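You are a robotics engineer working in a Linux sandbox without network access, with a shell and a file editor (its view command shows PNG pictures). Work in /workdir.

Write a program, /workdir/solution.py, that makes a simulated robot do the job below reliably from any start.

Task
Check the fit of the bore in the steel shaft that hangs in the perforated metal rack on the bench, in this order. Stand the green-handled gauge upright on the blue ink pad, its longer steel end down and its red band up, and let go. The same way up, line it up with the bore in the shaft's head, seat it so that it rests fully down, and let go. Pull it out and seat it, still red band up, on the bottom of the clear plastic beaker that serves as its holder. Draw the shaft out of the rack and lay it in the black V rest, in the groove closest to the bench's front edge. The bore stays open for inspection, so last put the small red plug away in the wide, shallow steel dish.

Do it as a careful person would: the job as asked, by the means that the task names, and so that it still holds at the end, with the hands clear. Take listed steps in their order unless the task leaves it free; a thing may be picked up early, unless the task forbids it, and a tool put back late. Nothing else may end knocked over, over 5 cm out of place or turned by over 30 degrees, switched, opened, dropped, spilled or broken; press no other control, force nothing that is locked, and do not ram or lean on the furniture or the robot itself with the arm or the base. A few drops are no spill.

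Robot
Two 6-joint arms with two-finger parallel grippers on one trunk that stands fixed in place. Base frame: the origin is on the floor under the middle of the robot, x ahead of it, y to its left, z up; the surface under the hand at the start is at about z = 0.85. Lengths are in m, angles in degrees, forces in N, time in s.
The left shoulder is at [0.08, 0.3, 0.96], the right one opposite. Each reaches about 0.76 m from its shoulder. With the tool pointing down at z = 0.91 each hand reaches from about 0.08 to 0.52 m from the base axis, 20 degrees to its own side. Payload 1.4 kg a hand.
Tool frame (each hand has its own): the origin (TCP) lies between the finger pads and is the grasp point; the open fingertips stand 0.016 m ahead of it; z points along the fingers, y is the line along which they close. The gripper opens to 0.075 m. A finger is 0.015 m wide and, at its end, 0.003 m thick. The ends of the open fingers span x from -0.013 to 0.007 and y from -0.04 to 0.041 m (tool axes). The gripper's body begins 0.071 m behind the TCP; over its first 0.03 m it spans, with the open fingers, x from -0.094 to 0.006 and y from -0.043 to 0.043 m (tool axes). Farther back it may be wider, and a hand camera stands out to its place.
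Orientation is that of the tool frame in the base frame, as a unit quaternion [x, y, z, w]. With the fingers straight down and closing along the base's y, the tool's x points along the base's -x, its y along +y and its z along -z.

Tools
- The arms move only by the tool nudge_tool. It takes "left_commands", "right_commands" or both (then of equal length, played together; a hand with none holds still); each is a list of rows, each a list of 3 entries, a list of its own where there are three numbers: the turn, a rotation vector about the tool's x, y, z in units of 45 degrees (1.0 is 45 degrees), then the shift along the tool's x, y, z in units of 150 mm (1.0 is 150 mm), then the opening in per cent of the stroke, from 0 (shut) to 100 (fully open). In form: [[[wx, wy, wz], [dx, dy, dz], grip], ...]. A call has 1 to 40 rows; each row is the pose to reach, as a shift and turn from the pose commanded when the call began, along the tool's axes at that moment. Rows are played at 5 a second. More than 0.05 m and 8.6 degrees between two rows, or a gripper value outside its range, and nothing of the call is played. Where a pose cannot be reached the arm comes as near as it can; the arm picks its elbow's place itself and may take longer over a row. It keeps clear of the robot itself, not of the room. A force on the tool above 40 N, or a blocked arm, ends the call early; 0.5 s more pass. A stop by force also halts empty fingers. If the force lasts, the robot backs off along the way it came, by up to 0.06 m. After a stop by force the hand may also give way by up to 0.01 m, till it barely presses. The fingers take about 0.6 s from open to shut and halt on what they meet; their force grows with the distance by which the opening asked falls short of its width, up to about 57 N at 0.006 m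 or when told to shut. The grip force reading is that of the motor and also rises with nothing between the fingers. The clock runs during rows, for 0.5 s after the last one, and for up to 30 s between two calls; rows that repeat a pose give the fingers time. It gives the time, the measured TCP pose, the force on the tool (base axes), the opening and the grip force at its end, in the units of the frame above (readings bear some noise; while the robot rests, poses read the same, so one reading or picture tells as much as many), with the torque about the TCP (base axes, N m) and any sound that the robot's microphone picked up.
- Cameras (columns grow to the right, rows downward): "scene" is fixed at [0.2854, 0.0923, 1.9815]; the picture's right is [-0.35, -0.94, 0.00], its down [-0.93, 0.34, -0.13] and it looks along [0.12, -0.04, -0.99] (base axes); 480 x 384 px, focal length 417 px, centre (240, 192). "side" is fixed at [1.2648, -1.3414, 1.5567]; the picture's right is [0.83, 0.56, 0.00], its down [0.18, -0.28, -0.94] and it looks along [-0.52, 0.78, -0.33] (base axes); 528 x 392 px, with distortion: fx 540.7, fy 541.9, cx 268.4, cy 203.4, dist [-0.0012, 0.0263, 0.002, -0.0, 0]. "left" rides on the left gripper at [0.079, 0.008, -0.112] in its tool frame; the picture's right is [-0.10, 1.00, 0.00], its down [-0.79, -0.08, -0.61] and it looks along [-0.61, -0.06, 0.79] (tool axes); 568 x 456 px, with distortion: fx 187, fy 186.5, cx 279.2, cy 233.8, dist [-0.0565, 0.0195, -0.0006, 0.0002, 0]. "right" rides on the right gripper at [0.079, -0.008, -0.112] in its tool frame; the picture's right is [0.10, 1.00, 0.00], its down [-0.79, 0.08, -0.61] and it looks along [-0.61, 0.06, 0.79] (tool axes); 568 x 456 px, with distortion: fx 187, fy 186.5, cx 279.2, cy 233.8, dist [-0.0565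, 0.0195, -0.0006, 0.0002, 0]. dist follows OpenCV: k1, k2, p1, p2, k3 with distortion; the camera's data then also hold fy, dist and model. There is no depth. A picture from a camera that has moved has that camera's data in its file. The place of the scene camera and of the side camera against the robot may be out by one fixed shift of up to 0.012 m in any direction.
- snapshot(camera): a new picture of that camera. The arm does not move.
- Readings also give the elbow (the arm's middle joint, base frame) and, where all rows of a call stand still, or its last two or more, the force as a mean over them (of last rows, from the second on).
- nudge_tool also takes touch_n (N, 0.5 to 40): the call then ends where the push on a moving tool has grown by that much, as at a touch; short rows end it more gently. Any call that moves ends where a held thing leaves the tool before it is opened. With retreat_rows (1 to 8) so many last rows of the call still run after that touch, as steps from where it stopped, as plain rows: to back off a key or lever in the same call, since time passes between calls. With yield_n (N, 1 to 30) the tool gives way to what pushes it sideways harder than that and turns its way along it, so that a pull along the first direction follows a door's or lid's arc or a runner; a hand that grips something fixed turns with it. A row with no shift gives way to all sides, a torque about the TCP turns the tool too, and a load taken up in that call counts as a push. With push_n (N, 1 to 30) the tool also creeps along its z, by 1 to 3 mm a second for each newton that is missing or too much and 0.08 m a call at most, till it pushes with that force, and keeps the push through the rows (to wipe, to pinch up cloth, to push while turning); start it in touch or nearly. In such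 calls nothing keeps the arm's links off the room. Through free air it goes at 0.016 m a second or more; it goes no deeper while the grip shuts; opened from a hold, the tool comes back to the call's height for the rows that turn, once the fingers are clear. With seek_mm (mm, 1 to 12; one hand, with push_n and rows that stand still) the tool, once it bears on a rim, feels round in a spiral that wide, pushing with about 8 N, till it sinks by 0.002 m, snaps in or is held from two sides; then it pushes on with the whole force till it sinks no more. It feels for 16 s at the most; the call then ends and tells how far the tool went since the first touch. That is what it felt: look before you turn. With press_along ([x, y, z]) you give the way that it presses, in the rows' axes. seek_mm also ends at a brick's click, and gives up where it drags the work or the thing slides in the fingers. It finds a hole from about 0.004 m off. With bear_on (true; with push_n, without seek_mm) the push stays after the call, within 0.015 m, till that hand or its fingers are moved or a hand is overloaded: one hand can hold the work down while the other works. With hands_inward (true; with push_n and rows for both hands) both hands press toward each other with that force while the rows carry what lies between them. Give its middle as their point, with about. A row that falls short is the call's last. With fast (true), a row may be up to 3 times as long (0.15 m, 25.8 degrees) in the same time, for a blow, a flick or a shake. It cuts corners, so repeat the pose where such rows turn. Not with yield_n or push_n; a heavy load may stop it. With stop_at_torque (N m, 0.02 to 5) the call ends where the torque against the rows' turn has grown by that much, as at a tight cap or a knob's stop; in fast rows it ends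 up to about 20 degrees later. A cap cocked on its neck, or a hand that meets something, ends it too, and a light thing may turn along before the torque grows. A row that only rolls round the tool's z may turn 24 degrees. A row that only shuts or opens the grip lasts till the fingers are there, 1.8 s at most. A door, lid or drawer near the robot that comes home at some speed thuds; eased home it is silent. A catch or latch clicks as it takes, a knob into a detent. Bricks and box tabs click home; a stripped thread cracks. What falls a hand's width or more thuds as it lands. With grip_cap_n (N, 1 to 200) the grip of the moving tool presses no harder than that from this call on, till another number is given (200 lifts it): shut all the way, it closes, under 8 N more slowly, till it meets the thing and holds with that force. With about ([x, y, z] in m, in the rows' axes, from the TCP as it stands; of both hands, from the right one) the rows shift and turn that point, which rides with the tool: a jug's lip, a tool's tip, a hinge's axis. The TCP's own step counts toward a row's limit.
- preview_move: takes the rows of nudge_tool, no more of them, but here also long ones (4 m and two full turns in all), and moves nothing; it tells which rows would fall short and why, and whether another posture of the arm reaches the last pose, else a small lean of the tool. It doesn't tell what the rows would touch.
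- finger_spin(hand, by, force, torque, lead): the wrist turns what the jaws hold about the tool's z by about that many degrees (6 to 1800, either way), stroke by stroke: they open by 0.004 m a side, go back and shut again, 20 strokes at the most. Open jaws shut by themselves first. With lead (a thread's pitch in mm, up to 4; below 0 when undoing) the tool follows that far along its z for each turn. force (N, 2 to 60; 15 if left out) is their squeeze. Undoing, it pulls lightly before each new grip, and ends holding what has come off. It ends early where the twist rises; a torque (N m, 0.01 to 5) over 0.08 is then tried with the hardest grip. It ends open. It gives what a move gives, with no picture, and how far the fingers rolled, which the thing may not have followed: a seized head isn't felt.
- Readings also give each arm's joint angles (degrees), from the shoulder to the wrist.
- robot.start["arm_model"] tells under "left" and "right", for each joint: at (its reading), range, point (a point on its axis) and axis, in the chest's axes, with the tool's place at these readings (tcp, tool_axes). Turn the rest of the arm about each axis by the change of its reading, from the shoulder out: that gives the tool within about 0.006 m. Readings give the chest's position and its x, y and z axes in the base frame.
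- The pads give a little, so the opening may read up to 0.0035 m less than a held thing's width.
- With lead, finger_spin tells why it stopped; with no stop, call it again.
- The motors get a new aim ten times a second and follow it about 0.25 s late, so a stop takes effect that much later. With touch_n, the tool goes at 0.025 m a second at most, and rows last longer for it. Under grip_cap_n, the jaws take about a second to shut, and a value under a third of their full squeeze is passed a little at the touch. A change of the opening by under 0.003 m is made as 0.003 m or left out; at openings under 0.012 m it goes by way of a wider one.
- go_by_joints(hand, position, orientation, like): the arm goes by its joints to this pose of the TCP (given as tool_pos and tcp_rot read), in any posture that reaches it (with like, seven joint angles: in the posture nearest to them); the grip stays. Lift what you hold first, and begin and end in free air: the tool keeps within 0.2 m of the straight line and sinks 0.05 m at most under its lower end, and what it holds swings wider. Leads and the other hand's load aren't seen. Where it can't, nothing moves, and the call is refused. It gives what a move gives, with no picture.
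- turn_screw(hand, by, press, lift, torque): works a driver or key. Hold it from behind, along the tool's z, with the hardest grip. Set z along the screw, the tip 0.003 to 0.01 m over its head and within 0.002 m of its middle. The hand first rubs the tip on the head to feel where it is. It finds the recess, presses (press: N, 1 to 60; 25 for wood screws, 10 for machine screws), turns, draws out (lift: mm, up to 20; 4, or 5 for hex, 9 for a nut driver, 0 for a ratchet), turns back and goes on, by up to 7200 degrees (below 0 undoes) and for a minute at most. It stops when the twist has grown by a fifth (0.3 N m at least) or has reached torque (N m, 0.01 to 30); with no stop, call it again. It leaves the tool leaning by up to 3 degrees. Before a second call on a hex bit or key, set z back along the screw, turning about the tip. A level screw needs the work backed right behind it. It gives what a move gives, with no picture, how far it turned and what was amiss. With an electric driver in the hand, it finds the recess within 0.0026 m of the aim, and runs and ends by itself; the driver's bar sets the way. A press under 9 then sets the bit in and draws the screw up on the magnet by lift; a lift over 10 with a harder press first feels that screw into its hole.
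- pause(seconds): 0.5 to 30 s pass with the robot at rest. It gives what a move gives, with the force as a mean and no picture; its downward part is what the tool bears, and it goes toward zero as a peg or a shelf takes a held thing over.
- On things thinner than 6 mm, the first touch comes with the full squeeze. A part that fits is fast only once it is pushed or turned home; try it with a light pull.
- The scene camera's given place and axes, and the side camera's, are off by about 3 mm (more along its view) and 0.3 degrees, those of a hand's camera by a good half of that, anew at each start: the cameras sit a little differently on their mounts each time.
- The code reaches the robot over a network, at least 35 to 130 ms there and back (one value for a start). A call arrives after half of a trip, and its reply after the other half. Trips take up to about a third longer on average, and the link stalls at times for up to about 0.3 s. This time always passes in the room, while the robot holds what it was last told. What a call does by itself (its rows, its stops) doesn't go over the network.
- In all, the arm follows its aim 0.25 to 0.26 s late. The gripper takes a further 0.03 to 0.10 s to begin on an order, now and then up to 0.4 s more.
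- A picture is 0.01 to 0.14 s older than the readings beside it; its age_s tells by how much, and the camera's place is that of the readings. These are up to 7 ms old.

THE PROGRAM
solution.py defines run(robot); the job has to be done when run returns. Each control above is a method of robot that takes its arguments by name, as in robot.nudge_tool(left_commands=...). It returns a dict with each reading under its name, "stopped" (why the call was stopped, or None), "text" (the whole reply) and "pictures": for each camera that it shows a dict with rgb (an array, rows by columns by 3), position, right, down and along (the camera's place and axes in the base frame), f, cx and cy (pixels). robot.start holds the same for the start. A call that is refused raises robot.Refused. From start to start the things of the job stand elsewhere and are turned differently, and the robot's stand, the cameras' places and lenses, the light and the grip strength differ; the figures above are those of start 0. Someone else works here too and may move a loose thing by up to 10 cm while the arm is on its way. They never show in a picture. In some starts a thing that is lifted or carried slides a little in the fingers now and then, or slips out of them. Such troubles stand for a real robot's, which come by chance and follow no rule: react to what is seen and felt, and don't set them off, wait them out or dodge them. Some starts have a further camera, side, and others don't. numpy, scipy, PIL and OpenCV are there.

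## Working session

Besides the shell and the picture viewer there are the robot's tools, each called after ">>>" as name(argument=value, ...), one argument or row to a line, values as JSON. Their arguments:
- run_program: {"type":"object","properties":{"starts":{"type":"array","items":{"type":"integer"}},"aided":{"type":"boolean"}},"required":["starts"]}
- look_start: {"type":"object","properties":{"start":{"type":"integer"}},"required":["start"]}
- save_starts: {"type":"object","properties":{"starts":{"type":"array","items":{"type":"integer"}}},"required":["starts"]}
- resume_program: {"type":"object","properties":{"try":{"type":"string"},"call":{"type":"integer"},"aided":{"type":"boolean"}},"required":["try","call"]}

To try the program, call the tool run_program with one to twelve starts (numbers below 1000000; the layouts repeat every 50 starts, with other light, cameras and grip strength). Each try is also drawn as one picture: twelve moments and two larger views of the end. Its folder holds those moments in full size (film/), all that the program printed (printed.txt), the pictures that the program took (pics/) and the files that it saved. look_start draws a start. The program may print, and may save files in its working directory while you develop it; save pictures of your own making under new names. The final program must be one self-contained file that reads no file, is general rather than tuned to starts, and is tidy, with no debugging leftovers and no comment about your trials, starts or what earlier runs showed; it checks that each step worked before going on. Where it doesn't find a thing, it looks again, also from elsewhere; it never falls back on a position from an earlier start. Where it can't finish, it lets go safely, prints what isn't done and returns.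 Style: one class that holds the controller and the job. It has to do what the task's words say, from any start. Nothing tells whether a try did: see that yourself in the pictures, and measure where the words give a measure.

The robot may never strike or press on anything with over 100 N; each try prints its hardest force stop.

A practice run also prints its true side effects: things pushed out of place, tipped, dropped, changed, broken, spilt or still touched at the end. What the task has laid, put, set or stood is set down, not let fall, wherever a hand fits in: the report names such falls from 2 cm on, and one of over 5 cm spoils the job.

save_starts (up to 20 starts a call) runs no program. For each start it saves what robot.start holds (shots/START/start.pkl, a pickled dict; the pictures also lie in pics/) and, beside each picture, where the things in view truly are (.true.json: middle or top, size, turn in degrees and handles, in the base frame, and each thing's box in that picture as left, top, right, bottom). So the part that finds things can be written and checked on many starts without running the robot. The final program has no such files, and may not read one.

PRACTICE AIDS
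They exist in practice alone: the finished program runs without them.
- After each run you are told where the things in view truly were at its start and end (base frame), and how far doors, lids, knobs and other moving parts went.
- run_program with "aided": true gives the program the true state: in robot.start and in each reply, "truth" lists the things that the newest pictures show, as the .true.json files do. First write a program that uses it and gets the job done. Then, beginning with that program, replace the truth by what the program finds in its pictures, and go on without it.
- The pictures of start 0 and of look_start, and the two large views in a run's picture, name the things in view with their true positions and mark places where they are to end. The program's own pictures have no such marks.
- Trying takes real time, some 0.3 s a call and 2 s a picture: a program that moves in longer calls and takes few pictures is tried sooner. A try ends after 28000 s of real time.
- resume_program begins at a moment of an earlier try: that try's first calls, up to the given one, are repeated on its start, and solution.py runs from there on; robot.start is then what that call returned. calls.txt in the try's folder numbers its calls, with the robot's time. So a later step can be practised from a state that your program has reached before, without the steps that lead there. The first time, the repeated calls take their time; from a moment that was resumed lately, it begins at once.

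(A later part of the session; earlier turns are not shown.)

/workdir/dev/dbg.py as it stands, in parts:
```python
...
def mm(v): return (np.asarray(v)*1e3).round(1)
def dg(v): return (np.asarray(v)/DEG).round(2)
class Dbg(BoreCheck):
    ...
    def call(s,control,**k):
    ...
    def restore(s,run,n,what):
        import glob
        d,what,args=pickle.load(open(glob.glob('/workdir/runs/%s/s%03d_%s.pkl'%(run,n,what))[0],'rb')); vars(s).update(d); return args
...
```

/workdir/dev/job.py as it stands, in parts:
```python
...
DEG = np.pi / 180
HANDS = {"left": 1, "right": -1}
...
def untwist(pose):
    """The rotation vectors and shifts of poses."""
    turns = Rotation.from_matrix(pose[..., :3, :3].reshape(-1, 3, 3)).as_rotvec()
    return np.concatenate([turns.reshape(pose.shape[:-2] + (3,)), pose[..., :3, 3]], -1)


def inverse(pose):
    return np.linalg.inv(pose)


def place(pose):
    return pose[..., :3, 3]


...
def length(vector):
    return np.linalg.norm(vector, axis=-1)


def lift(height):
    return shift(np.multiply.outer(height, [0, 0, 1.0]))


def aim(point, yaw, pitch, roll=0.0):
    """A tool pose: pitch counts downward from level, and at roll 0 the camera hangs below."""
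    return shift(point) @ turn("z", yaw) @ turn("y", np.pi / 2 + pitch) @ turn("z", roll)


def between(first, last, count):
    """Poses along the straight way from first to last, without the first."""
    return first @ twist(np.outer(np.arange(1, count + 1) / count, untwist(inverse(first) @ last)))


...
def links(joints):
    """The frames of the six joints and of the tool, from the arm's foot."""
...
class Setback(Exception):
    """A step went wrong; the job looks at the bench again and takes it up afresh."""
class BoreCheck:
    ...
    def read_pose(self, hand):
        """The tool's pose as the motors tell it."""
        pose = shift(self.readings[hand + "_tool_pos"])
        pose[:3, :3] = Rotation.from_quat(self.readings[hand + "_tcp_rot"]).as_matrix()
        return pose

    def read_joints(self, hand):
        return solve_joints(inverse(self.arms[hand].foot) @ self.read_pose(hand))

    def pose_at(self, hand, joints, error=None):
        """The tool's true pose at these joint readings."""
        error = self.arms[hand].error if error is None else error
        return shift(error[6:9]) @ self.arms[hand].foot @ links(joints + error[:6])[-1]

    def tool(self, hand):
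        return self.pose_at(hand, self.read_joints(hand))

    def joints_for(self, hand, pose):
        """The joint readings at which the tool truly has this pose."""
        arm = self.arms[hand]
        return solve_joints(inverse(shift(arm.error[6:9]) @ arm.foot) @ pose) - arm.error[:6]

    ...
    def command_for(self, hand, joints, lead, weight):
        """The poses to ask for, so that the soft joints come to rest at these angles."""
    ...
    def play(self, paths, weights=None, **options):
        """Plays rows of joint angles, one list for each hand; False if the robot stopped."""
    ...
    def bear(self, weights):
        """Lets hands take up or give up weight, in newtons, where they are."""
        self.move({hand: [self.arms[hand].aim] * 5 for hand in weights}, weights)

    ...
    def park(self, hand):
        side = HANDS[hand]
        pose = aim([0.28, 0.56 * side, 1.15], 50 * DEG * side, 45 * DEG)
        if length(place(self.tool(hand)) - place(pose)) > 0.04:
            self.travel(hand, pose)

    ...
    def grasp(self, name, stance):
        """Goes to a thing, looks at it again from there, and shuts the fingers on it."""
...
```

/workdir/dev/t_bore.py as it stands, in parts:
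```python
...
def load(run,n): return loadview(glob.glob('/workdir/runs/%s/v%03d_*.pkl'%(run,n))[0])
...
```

```bash
cd /workdir; dev/lg 014_start21 'PLAN gauge bore' 110 | tail -n +12; tail -3 runs/014_start0/calls.txt | cut -c1-600
```

```text
 #64 t142.5 r n4 at [397.7 -213.8 956.8] miss [-0.9 -0.4 -1.6] dq [-0.1 -0.1 0.2 0.2 -0.4 -0.] gap 17.8 w2.6 T[398 -212 961]/0 
 track gauge [18] True q 0.52 moved [-4.4 3. 0.] [0.15 -0.37] err [-3.9 -0.1 -0.7] tilt 0.7 true 0
PLAN gauge bore r:bore g 65 l 20 p 20 q5 1 q6 -2 0.7s
 > line_up gauge
 #66 t149.6 r n24 at [605.5 25.8 1136.5] miss [-0.4 0.5 0.5] dq [0. -0.4 0.9 -0.8 0. 0.4] gap 17.8 w2.6 T[603 29 1138]/0 
 > watch left
 #68 t157.2 l n35 at [529.3 28.1 1058.] miss [-0.2 0. -0.9] dq [-0. 0. 0.1 -0. -0. -0.1] gap 75.0 w0.0 
 #69 t158.0 l n1 at [528.4 27.5 1058.3] miss [-1. -0.6 -0.6] dq [-0. -0. 0.2 -0.1 0.2 -0.1] gap 75.0 w0.0 
 > watch left
 #71 t166.9 l n40 at [543.4 49.9 1072.7] miss [-1.5 -1.4 -3.] dq [-0. 0.1 0.2 -0.1 0.4 1.8] gap 75.0 w0.0 
 #72 t167.6 l n1 at [544.2 51.2 1074.7] miss [-0.7 -0.2 -1.] dq [-0. -0. 0.2 -0.1 0.1 0.2] gap 75.0 w0.0 
 #73 t168.4 l n1 at [544.3 51.2 1074.7] miss [-0.6 -0.2 -1.] dq [-0. -0. 0.2 -0. 0.1 0.] gap 75.0 w0.0 
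 #75 t173.6 l n23 at [279.3 559.6 1149.6] miss [-0.7 -0.4 -0.4] dq [0.1 -0.2 0.3 -0.1 0. -0.1] gap 75.0 w0.0 
 track shaft [19] True q 0.47 moved [0.9 -3.8 3.6] [0. -0.04] err [1. -3.6 3.6] tilt 0.0 true 0
 track shaft [20] True q 0.50 moved [3.8 1.3 2.7] [-0.02 -0.02] err [4. 1.5 2.7] tilt 0.0 true 0
 track shaft [21] True q 0.42 moved [5.2 -2.7 2.1] [0. 0.02] err [5.4 -2.6 2.1] tilt 0.0 true 0
 track gauge [19, 20, 21] True q 0.43 moved [0.7 5.2 -2.8] [-0.43 0.26] err [-2.1 0.2 -1.2] tilt 0.9 true 0
 #76 t176.2 r n5 at [606.8 21.6 1115.7] miss [1. 1.4 -7.3] dq [0.1 0.5 0.4 -0.2 0.3 0.] gap 17.8 w2.6 T[605 24 1116]/2 
 #77 t177.4 r n2 at [606.2 19.8 1121.6] miss [0.4 -0.5 -1.4] dq [-0.2 0.3 -0.4 0.5 -0.4 0.] gap 17.8 w2.6 T[604 23 1122]/1 
 > set_down gauge
 > slide right
 #78 t178.7 r n4 at [606. 19.8 1106.1] miss [0.2 -0.4 -5.1] dq [-0.1 0.2 0.4 0.1 -0.4 -0.1] gap 17.8 w2.6 T[604 22 1107]/1 
 #79 t180.1 r n4 at [605.8 21. 1103.8] miss [-0.2 0.7 8.3] dq [-0. -0.5 0. -0.8 -0.3 0.] gap 17.8 w2.6 T[604 23 1105]/0 
 #80 t181.4 r n4 at [605.6 21.8 1103.1] miss [-0.4 1.5 9.5] dq [0. -0.5 -0.3 -0.6 -0.4 0.1] gap 17.8 w1.7 T[604 23 1105]/1 
 #81 t184.4 r n12 at [606.3 22.5 1090.4] miss [0.4 2.2 -2.6] dq [-0. 0.7 -0.9 0.6 -0.5 0.6] gap 17.8 w0.8 T[606 23 1092]/1 
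 #82 t185.7 r n4 at [605.8 21.7 1076.5] miss [-0.1 1.5 -3.6] dq [-0. 0.3 0.2 -0.2 -0.4 0.4] gap 17.8 w1.7 T[605 23 1078]/1 
 #83 t187.1 r n4 at [606.3 20.6 1066.2] miss [0.4 0.4 -0.8] dq [-0.2 -0. 0.4 -0.6 -0.7 0.3] gap 17.8 w2.1 T[605 22 1068]/1 
 > bear {'right': -1.0}
 #84 t188.6 r n5 at [605.1 21.6 1064.7] miss [-0.8 1.4 -2.4] dq [0. 0. 0.4 -0.3 -0.4 0.2] gap 17.8 w-1.0 T[604 23 1068]/1 
 > bear {'right': 0.0}
 #85 t190.2 r n5 at [604.7 22.1 1065.1] miss [-1.2 1.9 -1.9] dq [0.1 -0.1 0.6 -0.5 -0.5 0.2] gap 17.8 w0.0 T[604 23 1068]/1 
 #86 t191.7 r n3 at [605. 21.7 1065.1] miss [-0.9 1.5 -1.9] dq [0. -0.1 0.5 -0.5 -0.3 0.2] gap 57.9 w0.0 
 #87 t193.7 r n7 at [561.5 -4.3 1082.7] miss [0.5 0.8 -3.4] dq [-0. 0.3 0.1 -0.1 -0.3 0.] gap 57.9 w0.0 
 track gauge [22, 23] True q 0.41 moved [-1.3 1.5 0.5] [0. -0.] err [-1.1 1.6 1.] tilt 0.0 true 0
 > bring gauge beaker
PLAN gauge beaker r:bore g128 l 10 p 10 q5 1 q6 -2 | r:beaker g128 l 10 p 10 q5 23 q6 2 1.2s
 > take gauge
 > grasp gauge
 #90 t196.3 r n2 at [554.2 -2.2 1134.8] miss [0.3 -0.3 -1.8] dq [-0.1 0.1 -0.2 0.4 -0.1 -0.1] gap 67.9 w0.0 
 track gauge [24] True q 0.46 moved [1. 0.8 0.3] [-0. -0.] err [-0.1 2.4 1.3] tilt 0.0 true 0
 #92 t199.4 r n11 at [601.9 25.4 1127.3] miss [-0. -0.6 0.] dq [-0. -0.2 0.5 -0.5 0.1 0.1] gap 67.9 w0.0 
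 #93 t200.9 r n3 at [602.7 24.8 1127.3] miss [0.8 -1.2 -0.1] dq [-0.1 -0. 0.1 -0.2 0.2 0.2] gap 26.7 w0.0 
 > bear {'right': 2.6}
 #94 t202.7 r n5 at [602.7 24.9 1128.5] miss [0.8 -1.1 1.2] dq [-0.1 -0. -0.1 -0.1 0. -0.1] gap 26.7 w2.6 T[601 25 1068]/1 
 > slide right
 #95 t204.0 r n4 at [603. 23.7 1129.8] miss [0.5 -1. -18.9] dq [-0.1 0.6 1.1 0.8 0.2 -0.] gap 26.7 w2.6 T[601 25 1068]/0 
 #96 t205.4 r n4 at [602.2 23.4 1137.5] miss [-0.3 -1.3 -12.5] dq [-0.1 0.4 0.5 1.2 0.1 -0.1] gap 26.7 w3.5 T[601 24 1074]/0 
 #97 t206.7 r n4 at [601.6 22.7 1146.7] miss [-1. -2.1 -11.1] dq [-0.1 -0. 1. 0.9 0.1 -0.1] gap 26.7 w3.1 T[601 23 1084]/1 
 #98 t208.1 r n4 at [601.6 23.5 1154.4] miss [-0.9 -1.3 -12.5] dq [-0.1 -0. 1.2 0.7 -0.1 -0.1] gap 26.7 w2.8 T[601 23 1093]/1 
 #99 t209.4 r n4 at [601.6 24.4 1169.4] miss [-1. -0.5 -5.3] dq [-0. 0. 0.2 0.9 -0.2 -0.2] gap 26.7 w2.7 T[602 25 1108]/1 
 #100 t210.8 r n4 at [601.4 25.3 1178.3] miss [-1.3 0.5 -2.2] dq [0. -0.2 0.5 0.1 -0.3 -0.1] gap 26.7 w2.7 T[602 26 1117]/2 
 track gauge [25] True q 0.41 moved [5.5 3.2 -0.] [0.38 -1.01] err [3.3 1.4 2.3] tilt 0.9 true 2
PLAN gauge beaker r:beaker g128 l 10 p 11 q5 23 q6 3 0.6s
 > line_up gauge
 #102 t216.2 r n17 at [508.8 -174.1 1096.4] miss [0.7 -0.3 -1.1] dq [-0.1 0.2 0. -0.1 -0.2 -0.2] gap 26.7 w2.7 T[509 -171 1037]/1 
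 track beaker [26, 27] True q 0.45 moved [2.8 -0.8 0.] [-0. -0.] err [1.9 0.2 0.] tilt 0.0 true 0
 track gauge [26, 27] True q 0.54 moved [-4.2 0.1 1.1] [-0.47 0.6] err [0.3 -2.4 1.5] tilt 0.9 true 1
 #105 t218.4 r n5 at [513.6 -174.9 1078.9] miss [0.1 0. -1.5] dq [-0.1 0.1 -0. 0.2 -0.2 0.1] gap 26.7 w2.7 T[514 -172 1019]/2 
 > set_down gauge
 > slide right
 #106 t219.8 r n4 at [513.7 -175.2 1056.2] miss [0.3 -0.2 -2.2] dq [-0.1 0.2 -0.1 0.4 -0.1 0.1] gap 26.7 w2.6 T[515 -172 997]/2 
 #107 t221.1 r n4 at [513.5 -175.1 1033.3] miss [0.1 -0.2 -2.4] dq [-0.1 0.2 -0.1 0.4 -0.1 0.1] gap 26.7 w2.6 T[515 -173 974]/2 
 #108 t222.5 r n4 at [512.6 -175.3 1011.1] miss [-0.8 -0.3 -1.7] dq [0. -0. -0. 0.6 0.1 0.] gap 26.7 w2.6 T[514 -173 952]/2 
 #109 t223.8 r n4 at [513.2 -174.7 987.9] miss [-0.2 0.2 -2.2] dq [0.1 0.2 -0.1 0.5 0.1 0.] gap 26.7 w2.6 T[515 -173 928]/2 
 #110 t225.2 r n4 at [514.9 -173.8 982.4] miss [1.4 1.1 2.] dq [0.1 0.1 -0.4 -0. 0.2 0.1] gap 26.7 w2.6 T[517 -172 923]/3 
 > bear {'right': -1.0}
 #111 t226.8 r n5 at [514.4 -175.4 981.] miss [1. -0.5 0.6] dq [-0.1 0.2 -0. -0.4 -0.1 0.] gap 26.7 w-1.0 T[517 -172 923]/3 
 > bear {'right': 0.0}
 #112 t228.3 r n5 at [514.3 -175. 981.3] miss [0.8 -0.1 0.9] dq [-0.1 0.1 0.1 -0.7 -0.2 -0.1] gap 26.7 w0.0 T[517 -172 923]/3 
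 #113 t230.1 r n3 at [514.2 -175.4 980.9] miss [0.8 -0.5 0.5] dq [-0.1 0.2 0.1 -0.6 -0.1 -0.1] gap 67.3 w0.0 
 #114 t232.0 r n7 at [459.9 -174.3 990.4] miss [0.6 0.4 0.2] dq [-0.1 0.2 0.2 -0.8 -0.3 0.1] gap 67.3 w0.0 
 track gauge [28, 29] True q 0.35 moved [4.5 3. -1.1] [0. -0.] err [-0.6 0.2 -0.6] tilt 0.0 true 0
 > bring shaft rest
PLAN shaft rest l:rack g161 l 10 p 10 q5 4 q6 1 | l:air g161 l 10 p 10 q5 31 q6 7 | r:air g 93 l 0 p -0 q5 -43 q6 -2 | r:rest g 93 l 0 p 75 q5 -3 q6 82 2.3s
 > take shaft
 #117 t239.6 r n21 at [280.2 -559.5 1149.1] miss [0.2 0.5 -0.8] dq [0.2 -0.4 0.8 -0.6 0.2 0.] gap 67.3 w0.0 
 > grasp shaft
 #118 t244.9 l n24 at [554. 51.5 1026.7] miss [-1.3 0.3 -1.9] dq [-0. -0.1 0.2 0.3 -0. -0.] gap 75.0 w0.0 
 track shaft [30] True q 0.41 moved [2.1 1.8 0.1] [0. -0.] err [2.2 2. 0.1] tilt 0.0 true 0
 #120 t247.6 l n10 at [603.7 26.7 1018.6] miss [-0.6 0.7 -0.5] dq [0.1 -0.1 0.3 -0.2 0.4 0.] gap 75.0 w0.0 
 #121 t249.0 l n3 at [603. 25.1 1018.] miss [-1.3 -0.9 -1.1] dq [-0.1 -0. 0.1 0.2 0.2 0.2] gap 43.2 w0.0 
 > bear {'left': 7.5}
 #122 t250.6 l n5 at [603.9 25.9 1021.4] miss [-0.3 -0.2 2.3] dq [0.1 -0.2 0.1 -0.3 0.3 -0.1] gap 43.2 w7.5 T[603 23 948]/0 
 > slide left
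 #123 t252.4 l n4 at [601.3 25.5 1018.9] miss [-3.1 -0.1 -22.5] dq [-0.2 1.2 1. 0.5 -0.1 0.2] gap 43.2 w7.5 T[599 24 948]/2 stopped in row 4 (left hand): the arm was bloc
Traceback (most recent call last):
job.Setback: a move ended early: stopped in row 4 (left hand): the arm was blocked; the commanded pose is now the measured one
66 146.7 s nudge_tool
67 148.3 s nudge_tool
68 150.2 s nudge_tool
```

View /workdir/runs/014_start0/film.png

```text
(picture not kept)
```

```bash
cd /workdir; ls runs/014_start21/s*pkl | tr '\n' ' '; cp solution.py dev/drive_full.py; cat > solution.py <<'E'
import sys,os; sys.path.insert(0,'/workdir/dev')
from dbg import *
import traceback
def run(robot):
    J=Dbg(robot); name,stance=J.restore('014_start21',116,'take'); h='left'; a=J.arms[h]
    try:
        J.park('right'); J.grasp(name,stance)
        print('A: weight 8.5'); J.bear({h:8.5})
        print('B: static 8'); print(J.play({h:[a.aim]*8}))
        def up(d,n,rep):
            a.aim=J.read_joints(h); g=lift(d)@J.tool(h); print('up',d,n,rep,J.play({h:J.joints_for(h,np.vstack([between(J.tool(h),g,n)]+[[g]]*rep))}),J.readings['text'][:0])
        up(0.012,3,1); up(0.012,3,1); up(0.02,3,1); up(0.02,3,4); 
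        print('static 10'); print(J.play({h:[a.aim]*10}))
        up(-0.02,3,1); up(-0.02,3,1);up(-0.02,3,1);up(-0.02,3,1)
        print('press'); up(-0.03,8,0); up(-0.03,3,0);up(-0.03,3,3)
        print(J.readings['text'])
    except Exception: print(traceback.format_exc())
E
```

```text
runs/014_start21/s032_bring.pkl runs/014_start21/s032_take.pkl runs/014_start21/s041_line_up.pkl runs/014_start21/s049_set_down.pkl runs/014_start21/s057_bring.pkl runs/014_start21/s057_take.pkl runs/014_start21/s065_line_up.pkl runs/014_start21/s077_set_down.pkl runs/014_start21/s089_bring.pkl runs/014_start21/s089_take.pkl runs/014_start21/s101_line_up.pkl runs/014_start21/s105_set_down.pkl runs/014_start21/s116_bring.pkl runs/014_start21/s116_take.pkl 
```

>>> resume_program(
  try="014_start21",
  call=116,
  aided=true,
)

```text
start 21: the program ran to its end; ended at 248 s after 6 calls; force stops 0; side effects: bench shaft is still touched; picture: runs/015_start21/film.png
truly, at the start (base frame, m): green plug gauge middle [0.397, -0.02, 0.863], turned -90.0 degrees; ink pad top [0.396, -0.201, 0.864], turned 94.0 degrees; shaft bore at A4 top [0.6, 0.032, 0.999], turned -90.0 degrees; beaker top [0.511, -0.166, 0.854], turned -31.0 degrees; steel shaft middle [0.6, 0.032, 0.948], turned -16.0 degrees; black V rest front groove top [0.56, -0.3, 0.868], turned -90.0 degrees; red bore plug middle [0.412, 0.03, 0.867], turned -166.0 degrees; steel parts dish middle [0.439, 0.178, 0.871], turned 177.0 degrees; ink pad middle [0.36, -0.203, 0.858], turned 94.0 degrees; plastic beaker middle [0.511, -0.166, 0.893], turned -31.0 degrees; right bench drawer middle [0.433, -0.429, 0.74], slid to 0.0 (shut 0.0, open 0.34); leak tester start button middle [0.56, 0.528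, 0.886], slid to -0.0 (shut 0.0, open 0.004); leak tester power switch middle [0.557, 0.577, 0.879], turned to 0.0 degrees (shut 0.0, open 90.0); route card middle [0.61, -0.65, 0.85], turned -86.0 degrees
truly, at the end (base frame, m): green plug gauge middle [0.518, -0.163, 0.922], turned -179.0 degrees; ink pad top [0.396, -0.201, 0.864], turned 94.0 degrees; shaft bore at A4 top [0.601, 0.032, 0.999], turned -91.0 degrees; beaker top [0.511, -0.166, 0.854], turned -31.0 degrees; steel shaft middle [0.601, 0.032, 0.948], turned -17.0 degrees; black V rest front groove top [0.56, -0.3, 0.868], turned -90.0 degrees; red bore plug middle [0.412, 0.03, 0.867], turned -166.0 degrees; steel parts dish middle [0.439, 0.178, 0.871], turned 177.0 degrees; plastic beaker middle [0.511, -0.166, 0.892], turned -31.0 degrees; ink pad middle [0.36, -0.203, 0.858], turned 94.0 degrees; wire brush middle [0.96, 0.1, 0.87], turned -87.0 degrees; inspection stamp middle [0.855, -0.255, 0.887], turned -90.0 degrees; clamp wedge bolt middle [0.77, 0.39, 1.138], slid to 0.0 (shut 0.0, open 0.072)
truly, parts that move: right bench drawer slides from 0 (shut) to 340 (open) mm: 0 at the start, 0 to 0 on the way, 0 at the end; leak tester start button slides from 0 (shut) to 4 (open) mm: -0 at the start, -0 to -0 on the way, -0 at the end; leak tester power switch turns from 0 (shut) to 90 (open) degrees: 0 at the start, 0 to 0 on the way, 0 at the end; clamp wedge bolt slides from 0 (shut) to 72 (open) mm: 0 at the start, 0 to 0 on the way, 0 at the end; laser marker door turns from 0 (shut) to 115 (open) degrees: 0 at the start, 0 to 0 on the way, 0 at the end; red sealing clamp turns from 0 (shut) to 100 (open) degrees: 100 at the start, 100 to 100 on the way, 100 at the end
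```

```bash
cd /workdir; dev/lg 015_start21 '.' 40; tail -8 runs/015_start21/calls.txt
```

```text
 #117 t236.9 r n21 at [280.1 -559. 1149.7] miss [0.1 1. -0.2] dq [0.1 -0.5 0.7 -0.5 -0.1 -0.2] gap 67.3 w0.0 
 > grasp shaft
 #118 t242.3 l n24 at [554.2 50.9 1028.6] miss [-1.1 -0.4 0.] dq [-0. -0.2 -0. 0.5 0.2 0.1] gap 75.0 w0.0 
 track shaft [30] True q 0.46 moved [4.6 -0.8 1.2] [-0. -0.] err [4.8 -0.6 1.2] tilt 0.0 true 0
 #120 t245.1 l n10 at [605.7 24.4 1019.2] miss [-1.1 0.9 -1.1] dq [0.2 -0.2 0.4 0. 0.6 0.2] gap 75.0 w0.0 
 #121 t246.4 l n3 at [606.1 23.6 1019.6] miss [-0.8 0.2 -0.7] dq [-0. -0.1 -0. 0.5 -0.1 0.1] gap 43.2 w0.0 
A: weight 8.5
 > bear {'left': 8.5}
 #122 t248.4 l n5 at [606.3 24.3 1019.6] miss [-0.6 0.9 -0.7] dq [0. -0.1 -0. 0.5 -0. 0.3] gap 43.0 w8.5 T[603 23 948]/0 stopped in row 5 (left hand): the arm was blocked
Traceback (most recent call last):
job.Setback: a move ended early: stopped in row 5 (left hand): the arm was blocked; the commanded pose is now the measured one
115 232.1 s snapshot
116 232.1 s snapshot
117 236.9 s nudge_tool
118 242.3 s nudge_tool
119 242.4 s snapshot
120 245.1 s nudge_tool
121 246.4 s nudge_tool
122 248.4 s nudge_tool
```

```bash
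cd /workdir; cat > solution.py <<'E'
import sys,os; sys.path.insert(0,'/workdir/dev')
from dbg import *
import traceback
def run(robot):
    J=Dbg(robot); name,stance=J.restore('014_start21',116,'take'); h='left'; a=J.arms[h]
    def go(tag,rows,ws):
        q=np.array(rows); P=J.command_for(h,q,0*q,np.array(ws,float))
        R=[[(r[:3]/(45*DEG)).tolist(),(r[3:]/0.15).tolist(),0.0] for r in untwist(inverse(a.command)@P)]
        a.command=P[-1]; a.aim=q[-1]; a.weight=ws[-1]; p0=J.read_pose(h); t0=J.readings['time']
        o=J.call('nudge_tool',left_commands=R); d=untwist(inverse(J.read_pose(h))@P[-1])
        print('==',tag,'lag %.0f mm %.1f deg'%(1e3*length(d[3:]),length(d[:3])/DEG),'moved',mm(place(J.read_pose(h))-place(p0)),'dt %.1f'%(o['time']-t0),'F',o['left_ft_force'],(o['stopped'] or '')[:20])
        if o['stopped']: a.command=J.read_pose(h); a.aim=J.read_joints(h); a.weight=0
        return not o['stopped']
    try:
        J.park('right'); J.grasp(name,stance); q0=a.aim.copy(); T0=J.pose_at(h,q0)
        for w in (-3,-4,-5,-6):
            go('ramp %d'%w,[q0]*15,list(np.linspace(0,w,6)[1:])+[w]*10); go('back',[q0]*3,np.linspace(a.weight,0,4)[1:])
        if go('quick',[q0]*2,[-3.5,-7]):
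            go('static 1',[q0],[-7]) and go('static 2',[q0]*2,[-7]*2) and go('static 3',[q0]*3,[-7]*3) and go('static 10',[q0]*10,[-7]*10)
        go('back',[q0]*3,np.linspace(a.weight,0,4)[1:])
        U=lambda zs: J.joints_for(h,lift(np.array(zs)/1000)@T0)
        if go('lift',U([0,0,10,20,30,40,50]),[3,6,8.5,8.5,8.5,8.5,8.5]):
            go('slow 4',U(np.linspace(54,70,5)),[8.5]*5) and go('slow 1',U(np.linspace(71,80,10)),[8.5]*10) and go('st 2',U([80]*2),[8.5]*2) and go('st 4',U([80]*4),[8.5]*4) and go('st 10',U([80]*10),[8.5]*10)
        print(J.readings['text'])
    except Exception: print(traceback.format_exc())
E
```

```text
(no output)
```

>>> resume_program(
  try="014_start21",
  call=116,
  aided=true,
)

```text
start 21: the program ran to its end; ended at 271 s after 17 calls; force stops 0; side effects: bench shaft is still touched; picture: runs/016_start21/film.png
truly, at the start (base frame, m): green plug gauge middle [0.397, -0.02, 0.863], turned -90.0 degrees; ink pad top [0.396, -0.201, 0.864], turned 94.0 degrees; shaft bore at A4 top [0.6, 0.032, 0.999], turned -90.0 degrees; beaker top [0.511, -0.166, 0.854], turned -31.0 degrees; steel shaft middle [0.6, 0.032, 0.948], turned -16.0 degrees; black V rest front groove top [0.56, -0.3, 0.868], turned -90.0 degrees; red bore plug middle [0.412, 0.03, 0.867], turned -166.0 degrees; steel parts dish middle [0.439, 0.178, 0.871], turned 177.0 degrees; ink pad middle [0.36, -0.203, 0.858], turned 94.0 degrees; plastic beaker middle [0.511, -0.166, 0.893], turned -31.0 degrees; right bench drawer middle [0.433, -0.429, 0.74], slid to 0.0 (shut 0.0, open 0.34); leak tester start button middle [0.56, 0.528, 0.886], slid to -0.0 (shut 0.0, open 0.004); leak tester power switch middle [0.557, 0.577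, 0.879], turned to 0.0 degrees (shut 0.0, open 90.0); route card middle [0.61, -0.65, 0.85], turned -86.0 degrees
truly, at the end (base frame, m): green plug gauge middle [0.518, -0.163, 0.922], turned -179.0 degrees; ink pad top [0.396, -0.201, 0.864], turned 94.0 degrees; shaft bore at A4 top [0.6, 0.033, 1.021], turned -91.0 degrees; beaker top [0.511, -0.166, 0.854], turned -31.0 degrees; steel shaft middle [0.597, 0.034, 0.97], turned -17.0 degrees; black V rest front groove top [0.56, -0.3, 0.868], turned -90.0 degrees; red bore plug middle [0.412, 0.03, 0.867], turned -166.0 degrees; steel parts dish middle [0.439, 0.178, 0.871], turned 177.0 degrees; plastic beaker middle [0.511, -0.166, 0.892], turned -31.0 degrees; ink pad middle [0.36, -0.203, 0.858], turned 94.0 degrees; wire brush middle [0.96, 0.1, 0.87], turned -87.0 degrees; clamp wedge bolt middle [0.77, 0.39, 1.138], slid to 0.0 (shut 0.0, open 0.072); inspection stamp middle [0.855, -0.255, 0.887], turned -90.0 degrees
truly, parts that move: right bench drawer slides from 0 (shut) to 340 (open) mm: 0 at the start, 0 to 0 on the way, 0 at the end; leak tester start button slides from 0 (shut) to 4 (open) mm: -0 at the start, -0 to -0 on the way, -0 at the end; leak tester power switch turns from 0 (shut) to 90 (open) degrees: 0 at the start, 0 to 0 on the way, 0 at the end; laser marker door turns from 0 (shut) to 115 (open) degrees: 0 at the start, 0 to 0 on the way, 0 at the end; clamp wedge bolt slides from 0 (shut) to 72 (open) mm: 0 at the start, 0 to 0 on the way, 0 at the end
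```

```bash
cd /workdir; grep "==" runs/016_start21/log.txt; dev/lg 016_start21 '== lift' 30 | grep -v "==" | head -12
```

```text
== ramp -3 lag 35 mm 5.6 deg moved [-0.1  0.7 -0.9] dt 3.5 F [-0.2, -0.7, 4.1] 
== back lag 1 mm 0.4 deg moved [0.4 0.4 1.1] dt 1.2 F [-3.5, 2.6, -2.6] 
== ramp -4 lag 46 mm 7.7 deg moved [-0.7 -0.4 -1.5] dt 3.5 F [0.3, -0.7, 3.4] 
== back lag 1 mm 0.3 deg moved [ 0.2 -0.4  1.7] dt 1.2 F [-3.2, 1.4, -2.2] 
== ramp -5 lag 58 mm 9.5 deg moved [-0.3  0.2 -2.4] dt 3.5 F [-0.1, -0.5, 5.4] 
== back lag 2 mm 0.2 deg moved [1.  0.9 2.2] dt 1.2 F [0.6, -0.7, -0.4] 
== ramp -6 lag 69 mm 11.5 deg moved [-1.2 -1.2 -2.4] dt 3.5 F [1.2, -1.1, 6.4] 
== back lag 2 mm 0.1 deg moved [1.1 1.1 2.4] dt 1.2 F [-1.2, 0.0, -1.4] 
== quick lag 81 mm 13.6 deg moved [-0.5 -0.2 -2.8] dt 0.9 F [1.6, -1.4, 8.6] 
== static 1 lag 84 mm 14.2 deg moved [ 0.2 -0.4  2.6] dt 1.3 F [-0.2, 0.8, 0.1] stopped in row 1 (le
== back lag 1 mm 0.2 deg moved [ 0.  -0.1  0. ] dt 1.2 F [-2.5, 1.2, -1.0] 
== lift lag 134 mm 20.7 deg moved [-0.1  1.  23.2] dt 2.4 F [0.2, -0.7, -3.1] stopped in row 7 (le
time: 271.2
left_tool_pos: [0.6071, 0.0348, 1.0297]
left_tcp_rot: [0.201, 0.776, -0.149, 0.579]
left_ft_force: [0.2, -0.7, -3.1]
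left_ft_torque: [-0.06, -0.12, -0.03]
left_finger_gap: 0.0432
left_finger_force: 51.0
left_joint angles: [24.9, 28.0, 0.0, 87.7, -9.1, 86.0, -1.3]
left_elbow: [0.191, 0.239, 1.193]
right_tool_pos: [0.2794, -0.5538, 1.1557]
right_tcp_rot: [0.366, 0.842, -0.162, 0.361]
right_ft_force: [-0.9, 0.2, 1.0]
```

```bash
cd /workdir/dev; export OMP_NUM_THREADS=1 OPENBLAS_NUM_THREADS=1; cat > t_lag.py <<'E'
from dbg import *
import glob
for run in sys.argv[2:]:
    D=pickle.load(open(glob.glob('/workdir/runs/%s/data.pkl'%run)[0],'rb'))
    for n,c,d in D:
        if c!='nudge_tool': continue
        for h in HANDS:
            qc,q,F,T=d[h][:4]; e=untwist(inverse(links(q)[-1])@links(qc)[-1])
            if length(e[3:])>float(sys.argv[1])/1e3: print(run,n,h,'lag %.0f %.1f'%(length(e[3:])*1e3,length(e[:3])/DEG),'dq',dg(qc-q).round(1),'q',dg(q).round(0),F,T)
E
python t_lag.py 42 014_start0 014_start21 015_start21 016_start21 013_start21 | sed 's/  */ /g'; cat ../runs/016_start21/printed.txt | tail; tail -25 ../runs/016_start21/log.txt | cut -c1-400
```

```text
014_start0 68 left lag 65 8.4 dq [-0.3 -2.4 -3. -2.9 -0.5 0.2] q [-50. 56. 62. -28. 28. 2.] [-1.1, 1.9, -0.3] [0.09, 0.02, 0.02]
014_start21 76 right lag 43 6.4 dq [-0.3 -2.2 -0.9 -3.3 -0.5 -0.2] q [32. 39. 47. 24. 1. -2.] [11.3, 7.9, 3.3] [-0.06, 0.1, -0.02]
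014_start21 77 right lag 44 6.7 dq [-0.1 -2.2 -0.8 -3.6 0.1 -0.3] q [31. 38. 46. 25. 0. -2.] [8.8, 6.6, 0.9] [-0.01, 0.08, -0.01]
014_start21 78 right lag 45 6.7 dq [-0. -2.1 -1. -3.5 0.4 -0.2] q [31. 37. 52. 21. 0. -2.] [6.4, 4.3, 0.5] [0.0, 0.1, -0.04]
014_start21 95 right lag 49 7.5 dq [-0. -1.2 -2.4 -4. -0.3 0.1] q [32. 31. 63. 7. 1. -2.] [-5.7, -3.3, -5.0] [0.06, -0.21, -0.04]
014_start21 96 right lag 69 10.7 dq [ 0. -2.4 -2. -6.3 -0.4 0.2] q [32. 31. 62. 7. 1. -2.] [-0.9, -0.5, -6.8] [0.02, -0.05, 0.02]
014_start21 97 right lag 55 8.6 dq [ 0.1 -1.6 -2.4 -4.6 -0.4 0.3] q [32. 31. 60. 9. 1. -2.] [-2.1, -1.6, -6.3] [-0.04, -0.01, 0.02]
014_start21 98 right lag 45 7.4 dq [ 0.1 -0.7 -2.5 -4.2 -0.2 0.3] q [32. 32. 57. 11. 1. -2.] [-6.9, -4.5, -7.9] [-0.02, -0.1, -0.03]
014_start21 122 left lag 87 14.3 dq [-0.3 -2.4 -3. -8.9 -0.3 0.3] q [-25. 29. 95. -21. 4. 1.] [-3.5, 1.2, -8.1] [-0.08, -0.11, -0.06]
014_start21 123 left lag 123 18.5 dq [-0. -4.9 -3.9 -9.7 0. -0.1] q [-25. 29. 93. -16. 4. 1.] [1.0, -1.3, -0.4] [0.09, 0.01, -0.02]
015_start21 122 left lag 103 17.1 dq [ -0.2 -2.9 -3.1 -11. -0.1 -0.2] q [-25. 29. 94. -19. 4. 1.] [-0.3, -0.3, 0.7] [0.1, 0.12, -0.01]
016_start21 124 left lag 46 7.7 dq [-0.1 1.7 1.1 4.8 -0.3 -0.1] q [-25. 29. 95. -20. 4. 1.] [0.3, -0.7, 3.4] [0.1, 0.09, 0.0]
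016_start21 126 left lag 58 9.5 dq [-0.1 2.1 1.5 5.9 -0.4 -0.2] q [-25. 29. 95. -20. 4. 1.] [-0.1, -0.5, 5.4] [0.05, 0.02, 0.0]
016_start21 128 left lag 69 11.5 dq [ 0. 2.5 1.8 7.2 -0.2 -0.2] q [-25. 29. 95. -20. 4. 1.] [1.2, -1.1, 6.4] [0.11, 0.1, -0.01]
016_start21 130 left lag 81 13.6 dq [-0.1 2.8 2.2 8.5 -0.3 -0.3] q [-25. 29. 95. -20. 4. 1.] [1.6, -1.4, 8.6] [0.24, 0.25, 0.04]
016_start21 131 left lag 84 14.2 dq [-0.1 3. 2. 9.1 -0.3 -0.2] q [-25. 29. 95. -21. 4. 1.] [-0.2, 0.8, 0.1] [0.04, 0.0, 0.09]
016_start21 133 left lag 134 20.7 dq [ -0.1 -5.3 -3.7 -11.8 0.2 -0.2] q [-25. 28. 88. -9. 4. 1.] [0.2, -0.7, -3.1] [-0.06, -0.12, -0.03]
013_start21 71 right lag 42 6.3 dq [ 0.2 -1.9 -1.2 -3.2 0.2 -0.2] q [32. 39. 47. 25. 0. -2.] [8.2, 4.9, 2.0] [-0.02, 0.04, -0.04]
013_start21 72 right lag 47 6.8 dq [ 0.3 -2. -1.9 -2.9 0.4 -0.2] q [32. 39. 47. 25. 0. -2.] [-2.8, -1.9, -6.2] [0.03, -0.02, 0.03]
== back lag 1 mm 0.2 deg moved [ 0.  -0.1  0. ] dt 1.2 F [-2.5, 1.2, -1.0] 
   #133 t271.2 l n7 at [ 604.5   25.8 1041. ] miss [ -0.6   1.7 -27.9] dq [ 0.1  1.7  0.8  0.9 -0.   0.2] gap 43.2 w8.5 T[599  25 970]/3 stopped in row 7 (left hand): the arm was blocked; the commanded pose is now the measured one 
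== lift lag 134 mm 20.7 deg moved [-0.1  1.  23.2] dt 2.4 F [0.2, -0.7, -3.1] stopped in row 7 (le
time: 271.2
left_tool_pos: [0.6071, 0.0348, 1.0297]
left_tcp_rot: [0.201, 0.776, -0.149, 0.579]
left_ft_force: [0.2, -0.7, -3.1]
left_ft_torque: [-0.06, -0.12, -0.03]
left_finger_gap: 0.0432
left_finger_force: 51.0
left_joint angles: [24.9, 28.0, 0.0, 87.7, -9.1, 86.0, -1.3]
left_elbow: [0.191, 0.239, 1.193]
right_tool_pos: [0.2794, -0.5538, 1.1557]
right_tcp_rot: [0.366, 0.842, -0.162, 0.361]
right_ft_force: [-0.9, 0.2, 1.0]
right_ft_torque: [0.0, -0.04, -0.01]
right_finger_gap: 0.0673
right_finger_force: 0.1
right_joint angles: [-49.5, -9.5, 0.0, 81.6, 61.3, 88.7, -2.0]
right_elbow: [0.0451, -0.282, 1.2201]
left joints allow a turn about the tool's z of: [110.0, -120.0]
chest position: [0.0, 0.0001, 0.9598]
chest axes: [[1.0, 0.0, -0.0001], [0.0, 1.0, 0.0], [0.0001, 0.0, 1.0]]
stops so far: 2
stopped in row 7 (left hand): the arm was blocked; the commanded pose is now the measured one
```

```bash
cd /workdir; cat > solution.py <<'E'
import sys,os; sys.path.insert(0,'/workdir/dev')
from dbg import *
import traceback
def run(robot):
    J=Dbg(robot); name,stance=J.restore('014_start21',116,'take'); h='left'; a=J.arms[h]
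    def raw(tag,P,**k):
        R=[[(r[:3]/(45*DEG)).tolist(),(r[3:]/0.15).tolist(),0.0] for r in untwist(inverse(a.command)@P)]
        a.command=P[-1]; p0=J.read_pose(h); t0=J.readings['time']
        o=J.call('nudge_tool',left_commands=R,**k); rep(tag,o,t0)
        if o['stopped']: a.command=J.read_pose(h)
        return not o['stopped']
    def rep(tag,o,t0):
        d=untwist(inverse(J.read_pose(h))@a.command); t=J.T['steel shaft']
        print('==',tag,'lag %.0f mm %.1f deg'%(1e3*length(d[3:]),length(d[:3])/DEG),'at',mm(place(J.read_pose(h))),'pitch %.1f'%(np.arcsin(-J.read_pose(h)[2,2])/DEG),'dt %.1f'%(o['time']-t0),'F',o['left_ft_force'],t['c'],t['tilt'],(o['stopped'] or '')[:20])
    try:
        J.park('right'); J.grasp(name,stance)
        for i in range(8):
            raw('naive',lift(np.arange(1,5)*0.01)@a.command)
        for i in range(3):
            t0=J.readings['time']; rep('pause',J.call('pause',seconds=2.0),t0)
        raw('static',np.array([a.command]*10))
        raw('naive',lift(np.arange(1,21)*0.005)@a.command)
    except Exception: print(traceback.format_exc())
E
```

```text
(no output)
```

>>> resume_program(
  try="014_start21",
  call=116,
  aided=true,
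)

```text
start 21: the program ran to its end; ended at 268 s after 18 calls; force stops 0; side effects: bench shaft is still touched; picture: runs/017_start21/film.png
truly, at the start (base frame, m): green plug gauge middle [0.397, -0.02, 0.863], turned -90.0 degrees; ink pad top [0.396, -0.201, 0.864], turned 94.0 degrees; shaft bore at A4 top [0.6, 0.032, 0.999], turned -90.0 degrees; beaker top [0.511, -0.166, 0.854], turned -31.0 degrees; steel shaft middle [0.6, 0.032, 0.948], turned -16.0 degrees; black V rest front groove top [0.56, -0.3, 0.868], turned -90.0 degrees; red bore plug middle [0.412, 0.03, 0.867], turned -166.0 degrees; steel parts dish middle [0.439, 0.178, 0.871], turned 177.0 degrees; ink pad middle [0.36, -0.203, 0.858], turned 94.0 degrees; plastic beaker middle [0.511, -0.166, 0.893], turned -31.0 degrees; right bench drawer middle [0.433, -0.429, 0.74], slid to 0.0 (shut 0.0, open 0.34); leak tester start button middle [0.56, 0.528, 0.886], slid to -0.0 (shut 0.0, open 0.004); leak tester power switch middle [0.557, 0.577, 0.879], turned to 0.0 degrees (shut 0.0, open 90.0); route card middle [0.61, -0.65, 0.85], turned -86.0 degrees
truly, at the end (base frame, m): green plug gauge middle [0.518, -0.163, 0.922], turned -179.0 degrees; ink pad top [0.396, -0.201, 0.864], turned 94.0 degrees; shaft bore at A4 top [0.603, 0.031, 1.043], turned -93.0 degrees; beaker top [0.511, -0.166, 0.854], turned -31.0 degrees; steel shaft middle [0.595, 0.034, 0.992], turned -19.0 degrees; black V rest front groove top [0.56, -0.3, 0.868], turned -90.0 degrees; red bore plug middle [0.412, 0.03, 0.867], turned -166.0 degrees; steel parts dish middle [0.439, 0.178, 0.871], turned 177.0 degrees; plastic beaker middle [0.511, -0.166, 0.892], turned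 -31.0 degrees; ink pad middle [0.36, -0.203, 0.858], turned 94.0 degrees; clamp wedge bolt middle [0.77, 0.39, 1.138], slid to 0.0 (shut 0.0, open 0.072); wire brush middle [0.96, 0.1, 0.87], turned -87.0 degrees; inspection stamp middle [0.855, -0.255, 0.887], turned -90.0 degrees
truly, parts that move: right bench drawer slides from 0 (shut) to 340 (open) mm: 0 at the start, 0 to 0 on the way, 0 at the end; leak tester start button slides from 0 (shut) to 4 (open) mm: -0 at the start, -0 to -0 on the way, -0 at the end; leak tester power switch turns from 0 (shut) to 90 (open) degrees: 0 at the start, 0 to 0 on the way, 0 at the end; laser marker door turns from 0 (shut) to 115 (open) degrees: 0 at the start, 0 to 0 on the way, 0 at the end; clamp wedge bolt slides from 0 (shut) to 72 (open) mm: 0 at the start, 0 to 0 on the way, 0 at the end
```

```bash
cd /workdir; grep "==\|Err" runs/017_start21/log.txt
```

```text
== naive lag 34 mm 4.2 deg at [ 604.9   34.6 1010.8] pitch 17.9 dt 1.4 F [-1.7, 0.7, -6.7] [0.6   0.033 0.948] 1 
== naive lag 70 mm 9.6 deg at [ 599.1   37.2 1015.3] pitch 23.3 dt 1.3 F [-1.9, 1.0, -11.3] [0.599 0.031 0.95 ] 2 
== naive lag 86 mm 13.0 deg at [ 596.5   39.2 1039.4] pitch 26.6 dt 1.4 F [-3.7, 3.1, -13.4] [0.594 0.034 0.973] 1 
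== naive lag 92 mm 15.4 deg at [ 592.3   40.5 1074.4] pitch 29.1 dt 1.3 F [-12.0, 6.1, -16.3] [0.588 0.037 1.008] 3 
== naive lag 112 mm 18.7 deg at [ 598.    38.5 1092.7] pitch 32.3 dt 1.4 F [-11.3, 6.2, -19.7] [0.591 0.035 1.024] 6 
== naive lag 196 mm 28.2 deg at [ 600.2   38.5 1048.5] pitch 41.9 dt 1.6 F [-0.2, 0.3, -9.9] [0.594 0.034 0.994] 9 stopped in row 4 (le
== naive lag 21 mm 2.9 deg at [ 603.1   37.1 1067.4] pitch 39.0 dt 0.8 F [-3.0, 1.7, -6.8] [0.595 0.034 0.993] 9 
== naive lag 57 mm 3.1 deg at [ 601.7   37.5 1071.4] pitch 38.8 dt 0.7 F [-2.9, 0.7, -3.9] [0.595 0.034 0.992] 10 
== pause lag 72 mm 0.7 deg at [ 599.9   38.6 1056.3] pitch 41.1 dt 2.6 F [-1.5, 0.7, -8.2] [0.595 0.034 0.992] 10 
== pause lag 72 mm 0.7 deg at [ 599.9   38.6 1056.3] pitch 41.1 dt 2.8 F [-2.4, 1.0, -6.8] [0.595 0.034 0.992] 10 
== pause lag 72 mm 0.7 deg at [ 599.8   38.7 1056.3] pitch 41.1 dt 2.5 F [-2.0, 0.5, -6.2] [0.595 0.034 0.992] 10 
== static lag 72 mm 0.7 deg at [ 599.8   38.7 1056.3] pitch 41.1 dt 2.6 F [-2.1, 0.2, -6.2] [0.595 0.034 0.992] 10 
== naive lag 172 mm 0.8 deg at [ 600.    38.6 1057. ] pitch 41.1 dt 1.0 F [3.7, -2.7, -4.2] [0.595 0.034 0.992] 10 
```

```bash
cd /workdir; cat > solution.py <<'E'
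import sys,os; sys.path.insert(0,'/workdir/dev')
from dbg import *
import traceback
def run(robot):
    J=Dbg(robot); name,stance=J.restore('014_start21',116,'take'); h='left'; a=J.arms[h]
    def go(tag,rows,ws):
        q=np.array(rows); P=J.command_for(h,q,0*q,np.array(ws,float))
        R=[[(r[:3]/(45*DEG)).tolist(),(r[3:]/0.15).tolist(),0.0] for r in untwist(inverse(a.command)@P)]
        a.command=P[-1]; a.aim=q[-1]; a.weight=ws[-1]; p0=J.read_pose(h); t0=J.readings['time']
        o=J.call('nudge_tool',left_commands=R); d=untwist(inverse(J.read_pose(h))@P[-1]); t=J.T['steel shaft']
        print('==',tag,'lag %.0f mm %.1f deg'%(1e3*length(d[3:]),length(d[:3])/DEG),'moved',mm(place(J.read_pose(h))-place(p0)),'dq',dg(J.read_joints(h)-a.aim).round(1),'dt %.1f'%(o['time']-t0),'F',o['left_ft_force'],t['c'],t['tilt'],(o['stopped'] or '')[:20],[k for k in o if 'reach' in k])
        if o['stopped']: raise Setback()
        return not o['stopped']
    try:
        J.park('right'); J.grasp(name,stance); q0=a.aim.copy(); T0=J.pose_at(h,q0)
        U=lambda zs: J.joints_for(h,lift(np.array(zs)/1000)@T0)
        W=8.5
        go('lift',U([0,2,6]+list(range(12,161,8))),[3,6,W]+[W]*19)
        go('up',U([160,164,168,170]),[W]*4)
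        go('slow 1',U(np.linspace(171,180,10)),[W]*10);go('st 2',U([180]*2),[W]*2); go('st 4',U([180]*4),[W]*4); go('st 10',U([180]*10),[W]*10)
        go('down',U(np.linspace(178,160,10)),[W]*10)
        for w in (9,9.5,10,10.5,11): go('w %.1f'%w,U([160]*6),[w]*6)
    except Exception: print(traceback.format_exc())
E
```

```text
(no output)
```

>>> resume_program(
  try="014_start21",
  call=116,
  aided=true,
)

```text
start 21: the program ran to its end; ended at 263 s after 12 calls; force stops 0; side effects: bench shaft is still touched; picture: runs/018_start21/film.png
truly, at the start (base frame, m): green plug gauge middle [0.397, -0.02, 0.863], turned -90.0 degrees; ink pad top [0.396, -0.201, 0.864], turned 94.0 degrees; shaft bore at A4 top [0.6, 0.032, 0.999], turned -90.0 degrees; beaker top [0.511, -0.166, 0.854], turned -31.0 degrees; steel shaft middle [0.6, 0.032, 0.948], turned -16.0 degrees; black V rest front groove top [0.56, -0.3, 0.868], turned -90.0 degrees; red bore plug middle [0.412, 0.03, 0.867], turned -166.0 degrees; steel parts dish middle [0.439, 0.178, 0.871], turned 177.0 degrees; ink pad middle [0.36, -0.203, 0.858], turned 94.0 degrees; plastic beaker middle [0.511, -0.166, 0.893], turned -31.0 degrees; right bench drawer middle [0.433, -0.429, 0.74], slid to 0.0 (shut 0.0, open 0.34); leak tester start button middle [0.56, 0.528, 0.886], slid to -0.0 (shut 0.0, open 0.004); leak tester power switch middle [0.557, 0.577, 0.879], turned to 0.0 degrees (shut 0.0, open 90.0); route card middle [0.61, -0.65, 0.85], turned -86.0 degrees
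truly, at the end (base frame, m): green plug gauge middle [0.518, -0.163, 0.922], turned -179.0 degrees; ink pad top [0.396, -0.201, 0.864], turned 94.0 degrees; shaft bore at A4 top [0.596, 0.033, 1.103], turned -91.0 degrees; beaker top [0.511, -0.166, 0.854], turned -31.0 degrees; steel shaft middle [0.592, 0.035, 1.052], turned -17.0 degrees; black V rest front groove top [0.56, -0.3, 0.868], turned -90.0 degrees; red bore plug middle [0.412, 0.03, 0.867], turned -166.0 degrees; steel parts dish middle [0.439, 0.178, 0.871], turned 177.0 degrees; plastic beaker middle [0.511, -0.166, 0.892], turned -31.0 degrees; clamp wedge bolt middle [0.77, 0.39, 1.138], slid to 0.0 (shut 0.0, open 0.072); ink pad middle [0.36, -0.203, 0.858], turned 94.0 degrees; wire brush middle [0.96, 0.1, 0.87], turned -87.0 degrees
truly, parts that move: right bench drawer slides from 0 (shut) to 340 (open) mm: 0 at the start, 0 to 0 on the way, 0 at the end; leak tester start button slides from 0 (shut) to 4 (open) mm: -0 at the start, -0 to -0 on the way, -0 at the end; leak tester power switch turns from 0 (shut) to 90 (open) degrees: 0 at the start, 0 to 0 on the way, 0 at the end; laser marker door turns from 0 (shut) to 115 (open) degrees: 0 at the start, 0 to 0 on the way, 0 at the end; clamp wedge bolt slides from 0 (shut) to 72 (open) mm: 0 at the start, 0 to 0 on the way, 0 at the end
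```

```bash
cd /workdir; grep "==\|Err" runs/018_start21/log.txt
```

```text
== lift lag 109 mm 17.9 deg moved [ -1.6   2.2 152.7] dq [ 0.  -0.7  1.5 -0.2 -0.2 -0. ] dt 5.0 F [-11.8, 7.9, -18.1] [0.599 0.032 1.097] 1  []
== up lag 107 mm 17.7 deg moved [-0.1  0.2 15.7] dq [ 0.1 -0.8  1.5 -0.2 -0.1 -0.1] dt 1.3 F [-6.9, 4.7, -15.3] [0.6   0.031 1.112] 1  []
== slow 1 lag 107 mm 17.8 deg moved [-0.5 -0.3  9.4] dq [ 0.  -0.9  1.7 -0.1 -0.2 -0. ] dt 2.6 F [-8.4, 4.2, -14.6] [0.599 0.031 1.122] 1  []
== st 2 lag 107 mm 17.8 deg moved [0.  0.  0.1] dq [ 0.  -0.9  1.6 -0.1 -0.2 -0. ] dt 0.9 F [-7.9, 3.6, -13.9] [0.599 0.031 1.122] 1  []
== st 4 lag 107 mm 17.8 deg moved [ 0.  -0.1  0.1] dq [-0.  -0.9  1.6 -0.  -0.3 -0. ] dt 1.4 F [-7.2, 3.8, -14.8] [0.599 0.031 1.122] 1  []
== st 10 lag 107 mm 17.8 deg moved [0.  0.  0.2] dq [-0.  -0.9  1.5  0.  -0.3 -0. ] dt 2.5 F [-7.5, 3.5, -14.0] [0.599 0.031 1.122] 1  []
== down lag 158 mm 27.4 deg moved [ -5.6   3.2 -70.9] dq [ 0.   1.9  0.8  7.5 -0.3  0.2] dt 3.1 F [-1.6, 1.4, -2.4] [0.592 0.035 1.052] 5 stopped in row 10 (l []
```

```bash
cd /workdir; cat > solution.py <<'E'
import sys,os; sys.path.insert(0,'/workdir/dev')
from dbg import *
import traceback
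def run(robot):
    J=Dbg(robot); name,stance=J.restore('014_start21',116,'take'); h='left'; a=J.arms[h]
    def go(tag,L,n,rep=0,show=True):
        ws=list(np.linspace(a.weight,L/12.,n+1)[1:])+[L/12.]*rep
        q=np.array([a.aim]*len(ws)); P=J.command_for(h,q,0*q,np.array(ws,float))
        R=[[(r[:3]/(45*DEG)).tolist(),(r[3:]/0.15).tolist(),0.0] for r in untwist(inverse(a.command)@P)]
        c0=a.command; a.command=P[-1]; a.weight=ws[-1]; p0=J.read_pose(h); t0=J.readings['time']
        o=J.call('nudge_tool',left_commands=R); d=untwist(inverse(J.read_pose(h))@P[-1]); m=untwist(inverse(p0)@J.read_pose(h))
        if show or o['stopped']: print('==',tag,'L',L,'rows',n,rep,'cmd %.0f lag %.0f mm %.1f deg'%(1e3*length(place(c0)-place(P[-1])),1e3*length(d[3:]),length(d[:3])/DEG),'moved %.1f %.1f'%(1e3*length(m[3:]),length(m[:3])/DEG),(o['stopped'] or '')[:18])
        if o['stopped']: a.command=J.read_pose(h); a.aim=J.read_joints(h); a.weight=0
        return not o['stopped']
    def pre(L):
        go('zero',0,3,0,False)
        n=int(np.ceil(abs(L)/14))
        return all(go('pre',round(l),1,2,False) for l in np.linspace(0,L,n+1)[1:])
    try:
        J.park('right'); J.grasp(name,stance)
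        print('== T1',pre(-126))
        pre(36) and go('T7',60,3,1)
        pre(36) and go('T8',60,3,6)
        pre(36) and go('T9',66,15,3)
        pre(-40) and go('T2',-66,3,6)
        pre(-56) and go('T3',-70,2,6) and go('T4',-45,3,6)
        pre(-66) and go('T4b',-54,2,4) 
        pre(56) and go('T5',70,2,6) and go('T5b',80,1,6) and go('T5c',55,3,6)
        pre(0) and go('T10',70,2,10)
        pre(0) and go('T11',70,15,3)
    except Exception: print(traceback.format_exc())
E
```

```text
(no output)
```

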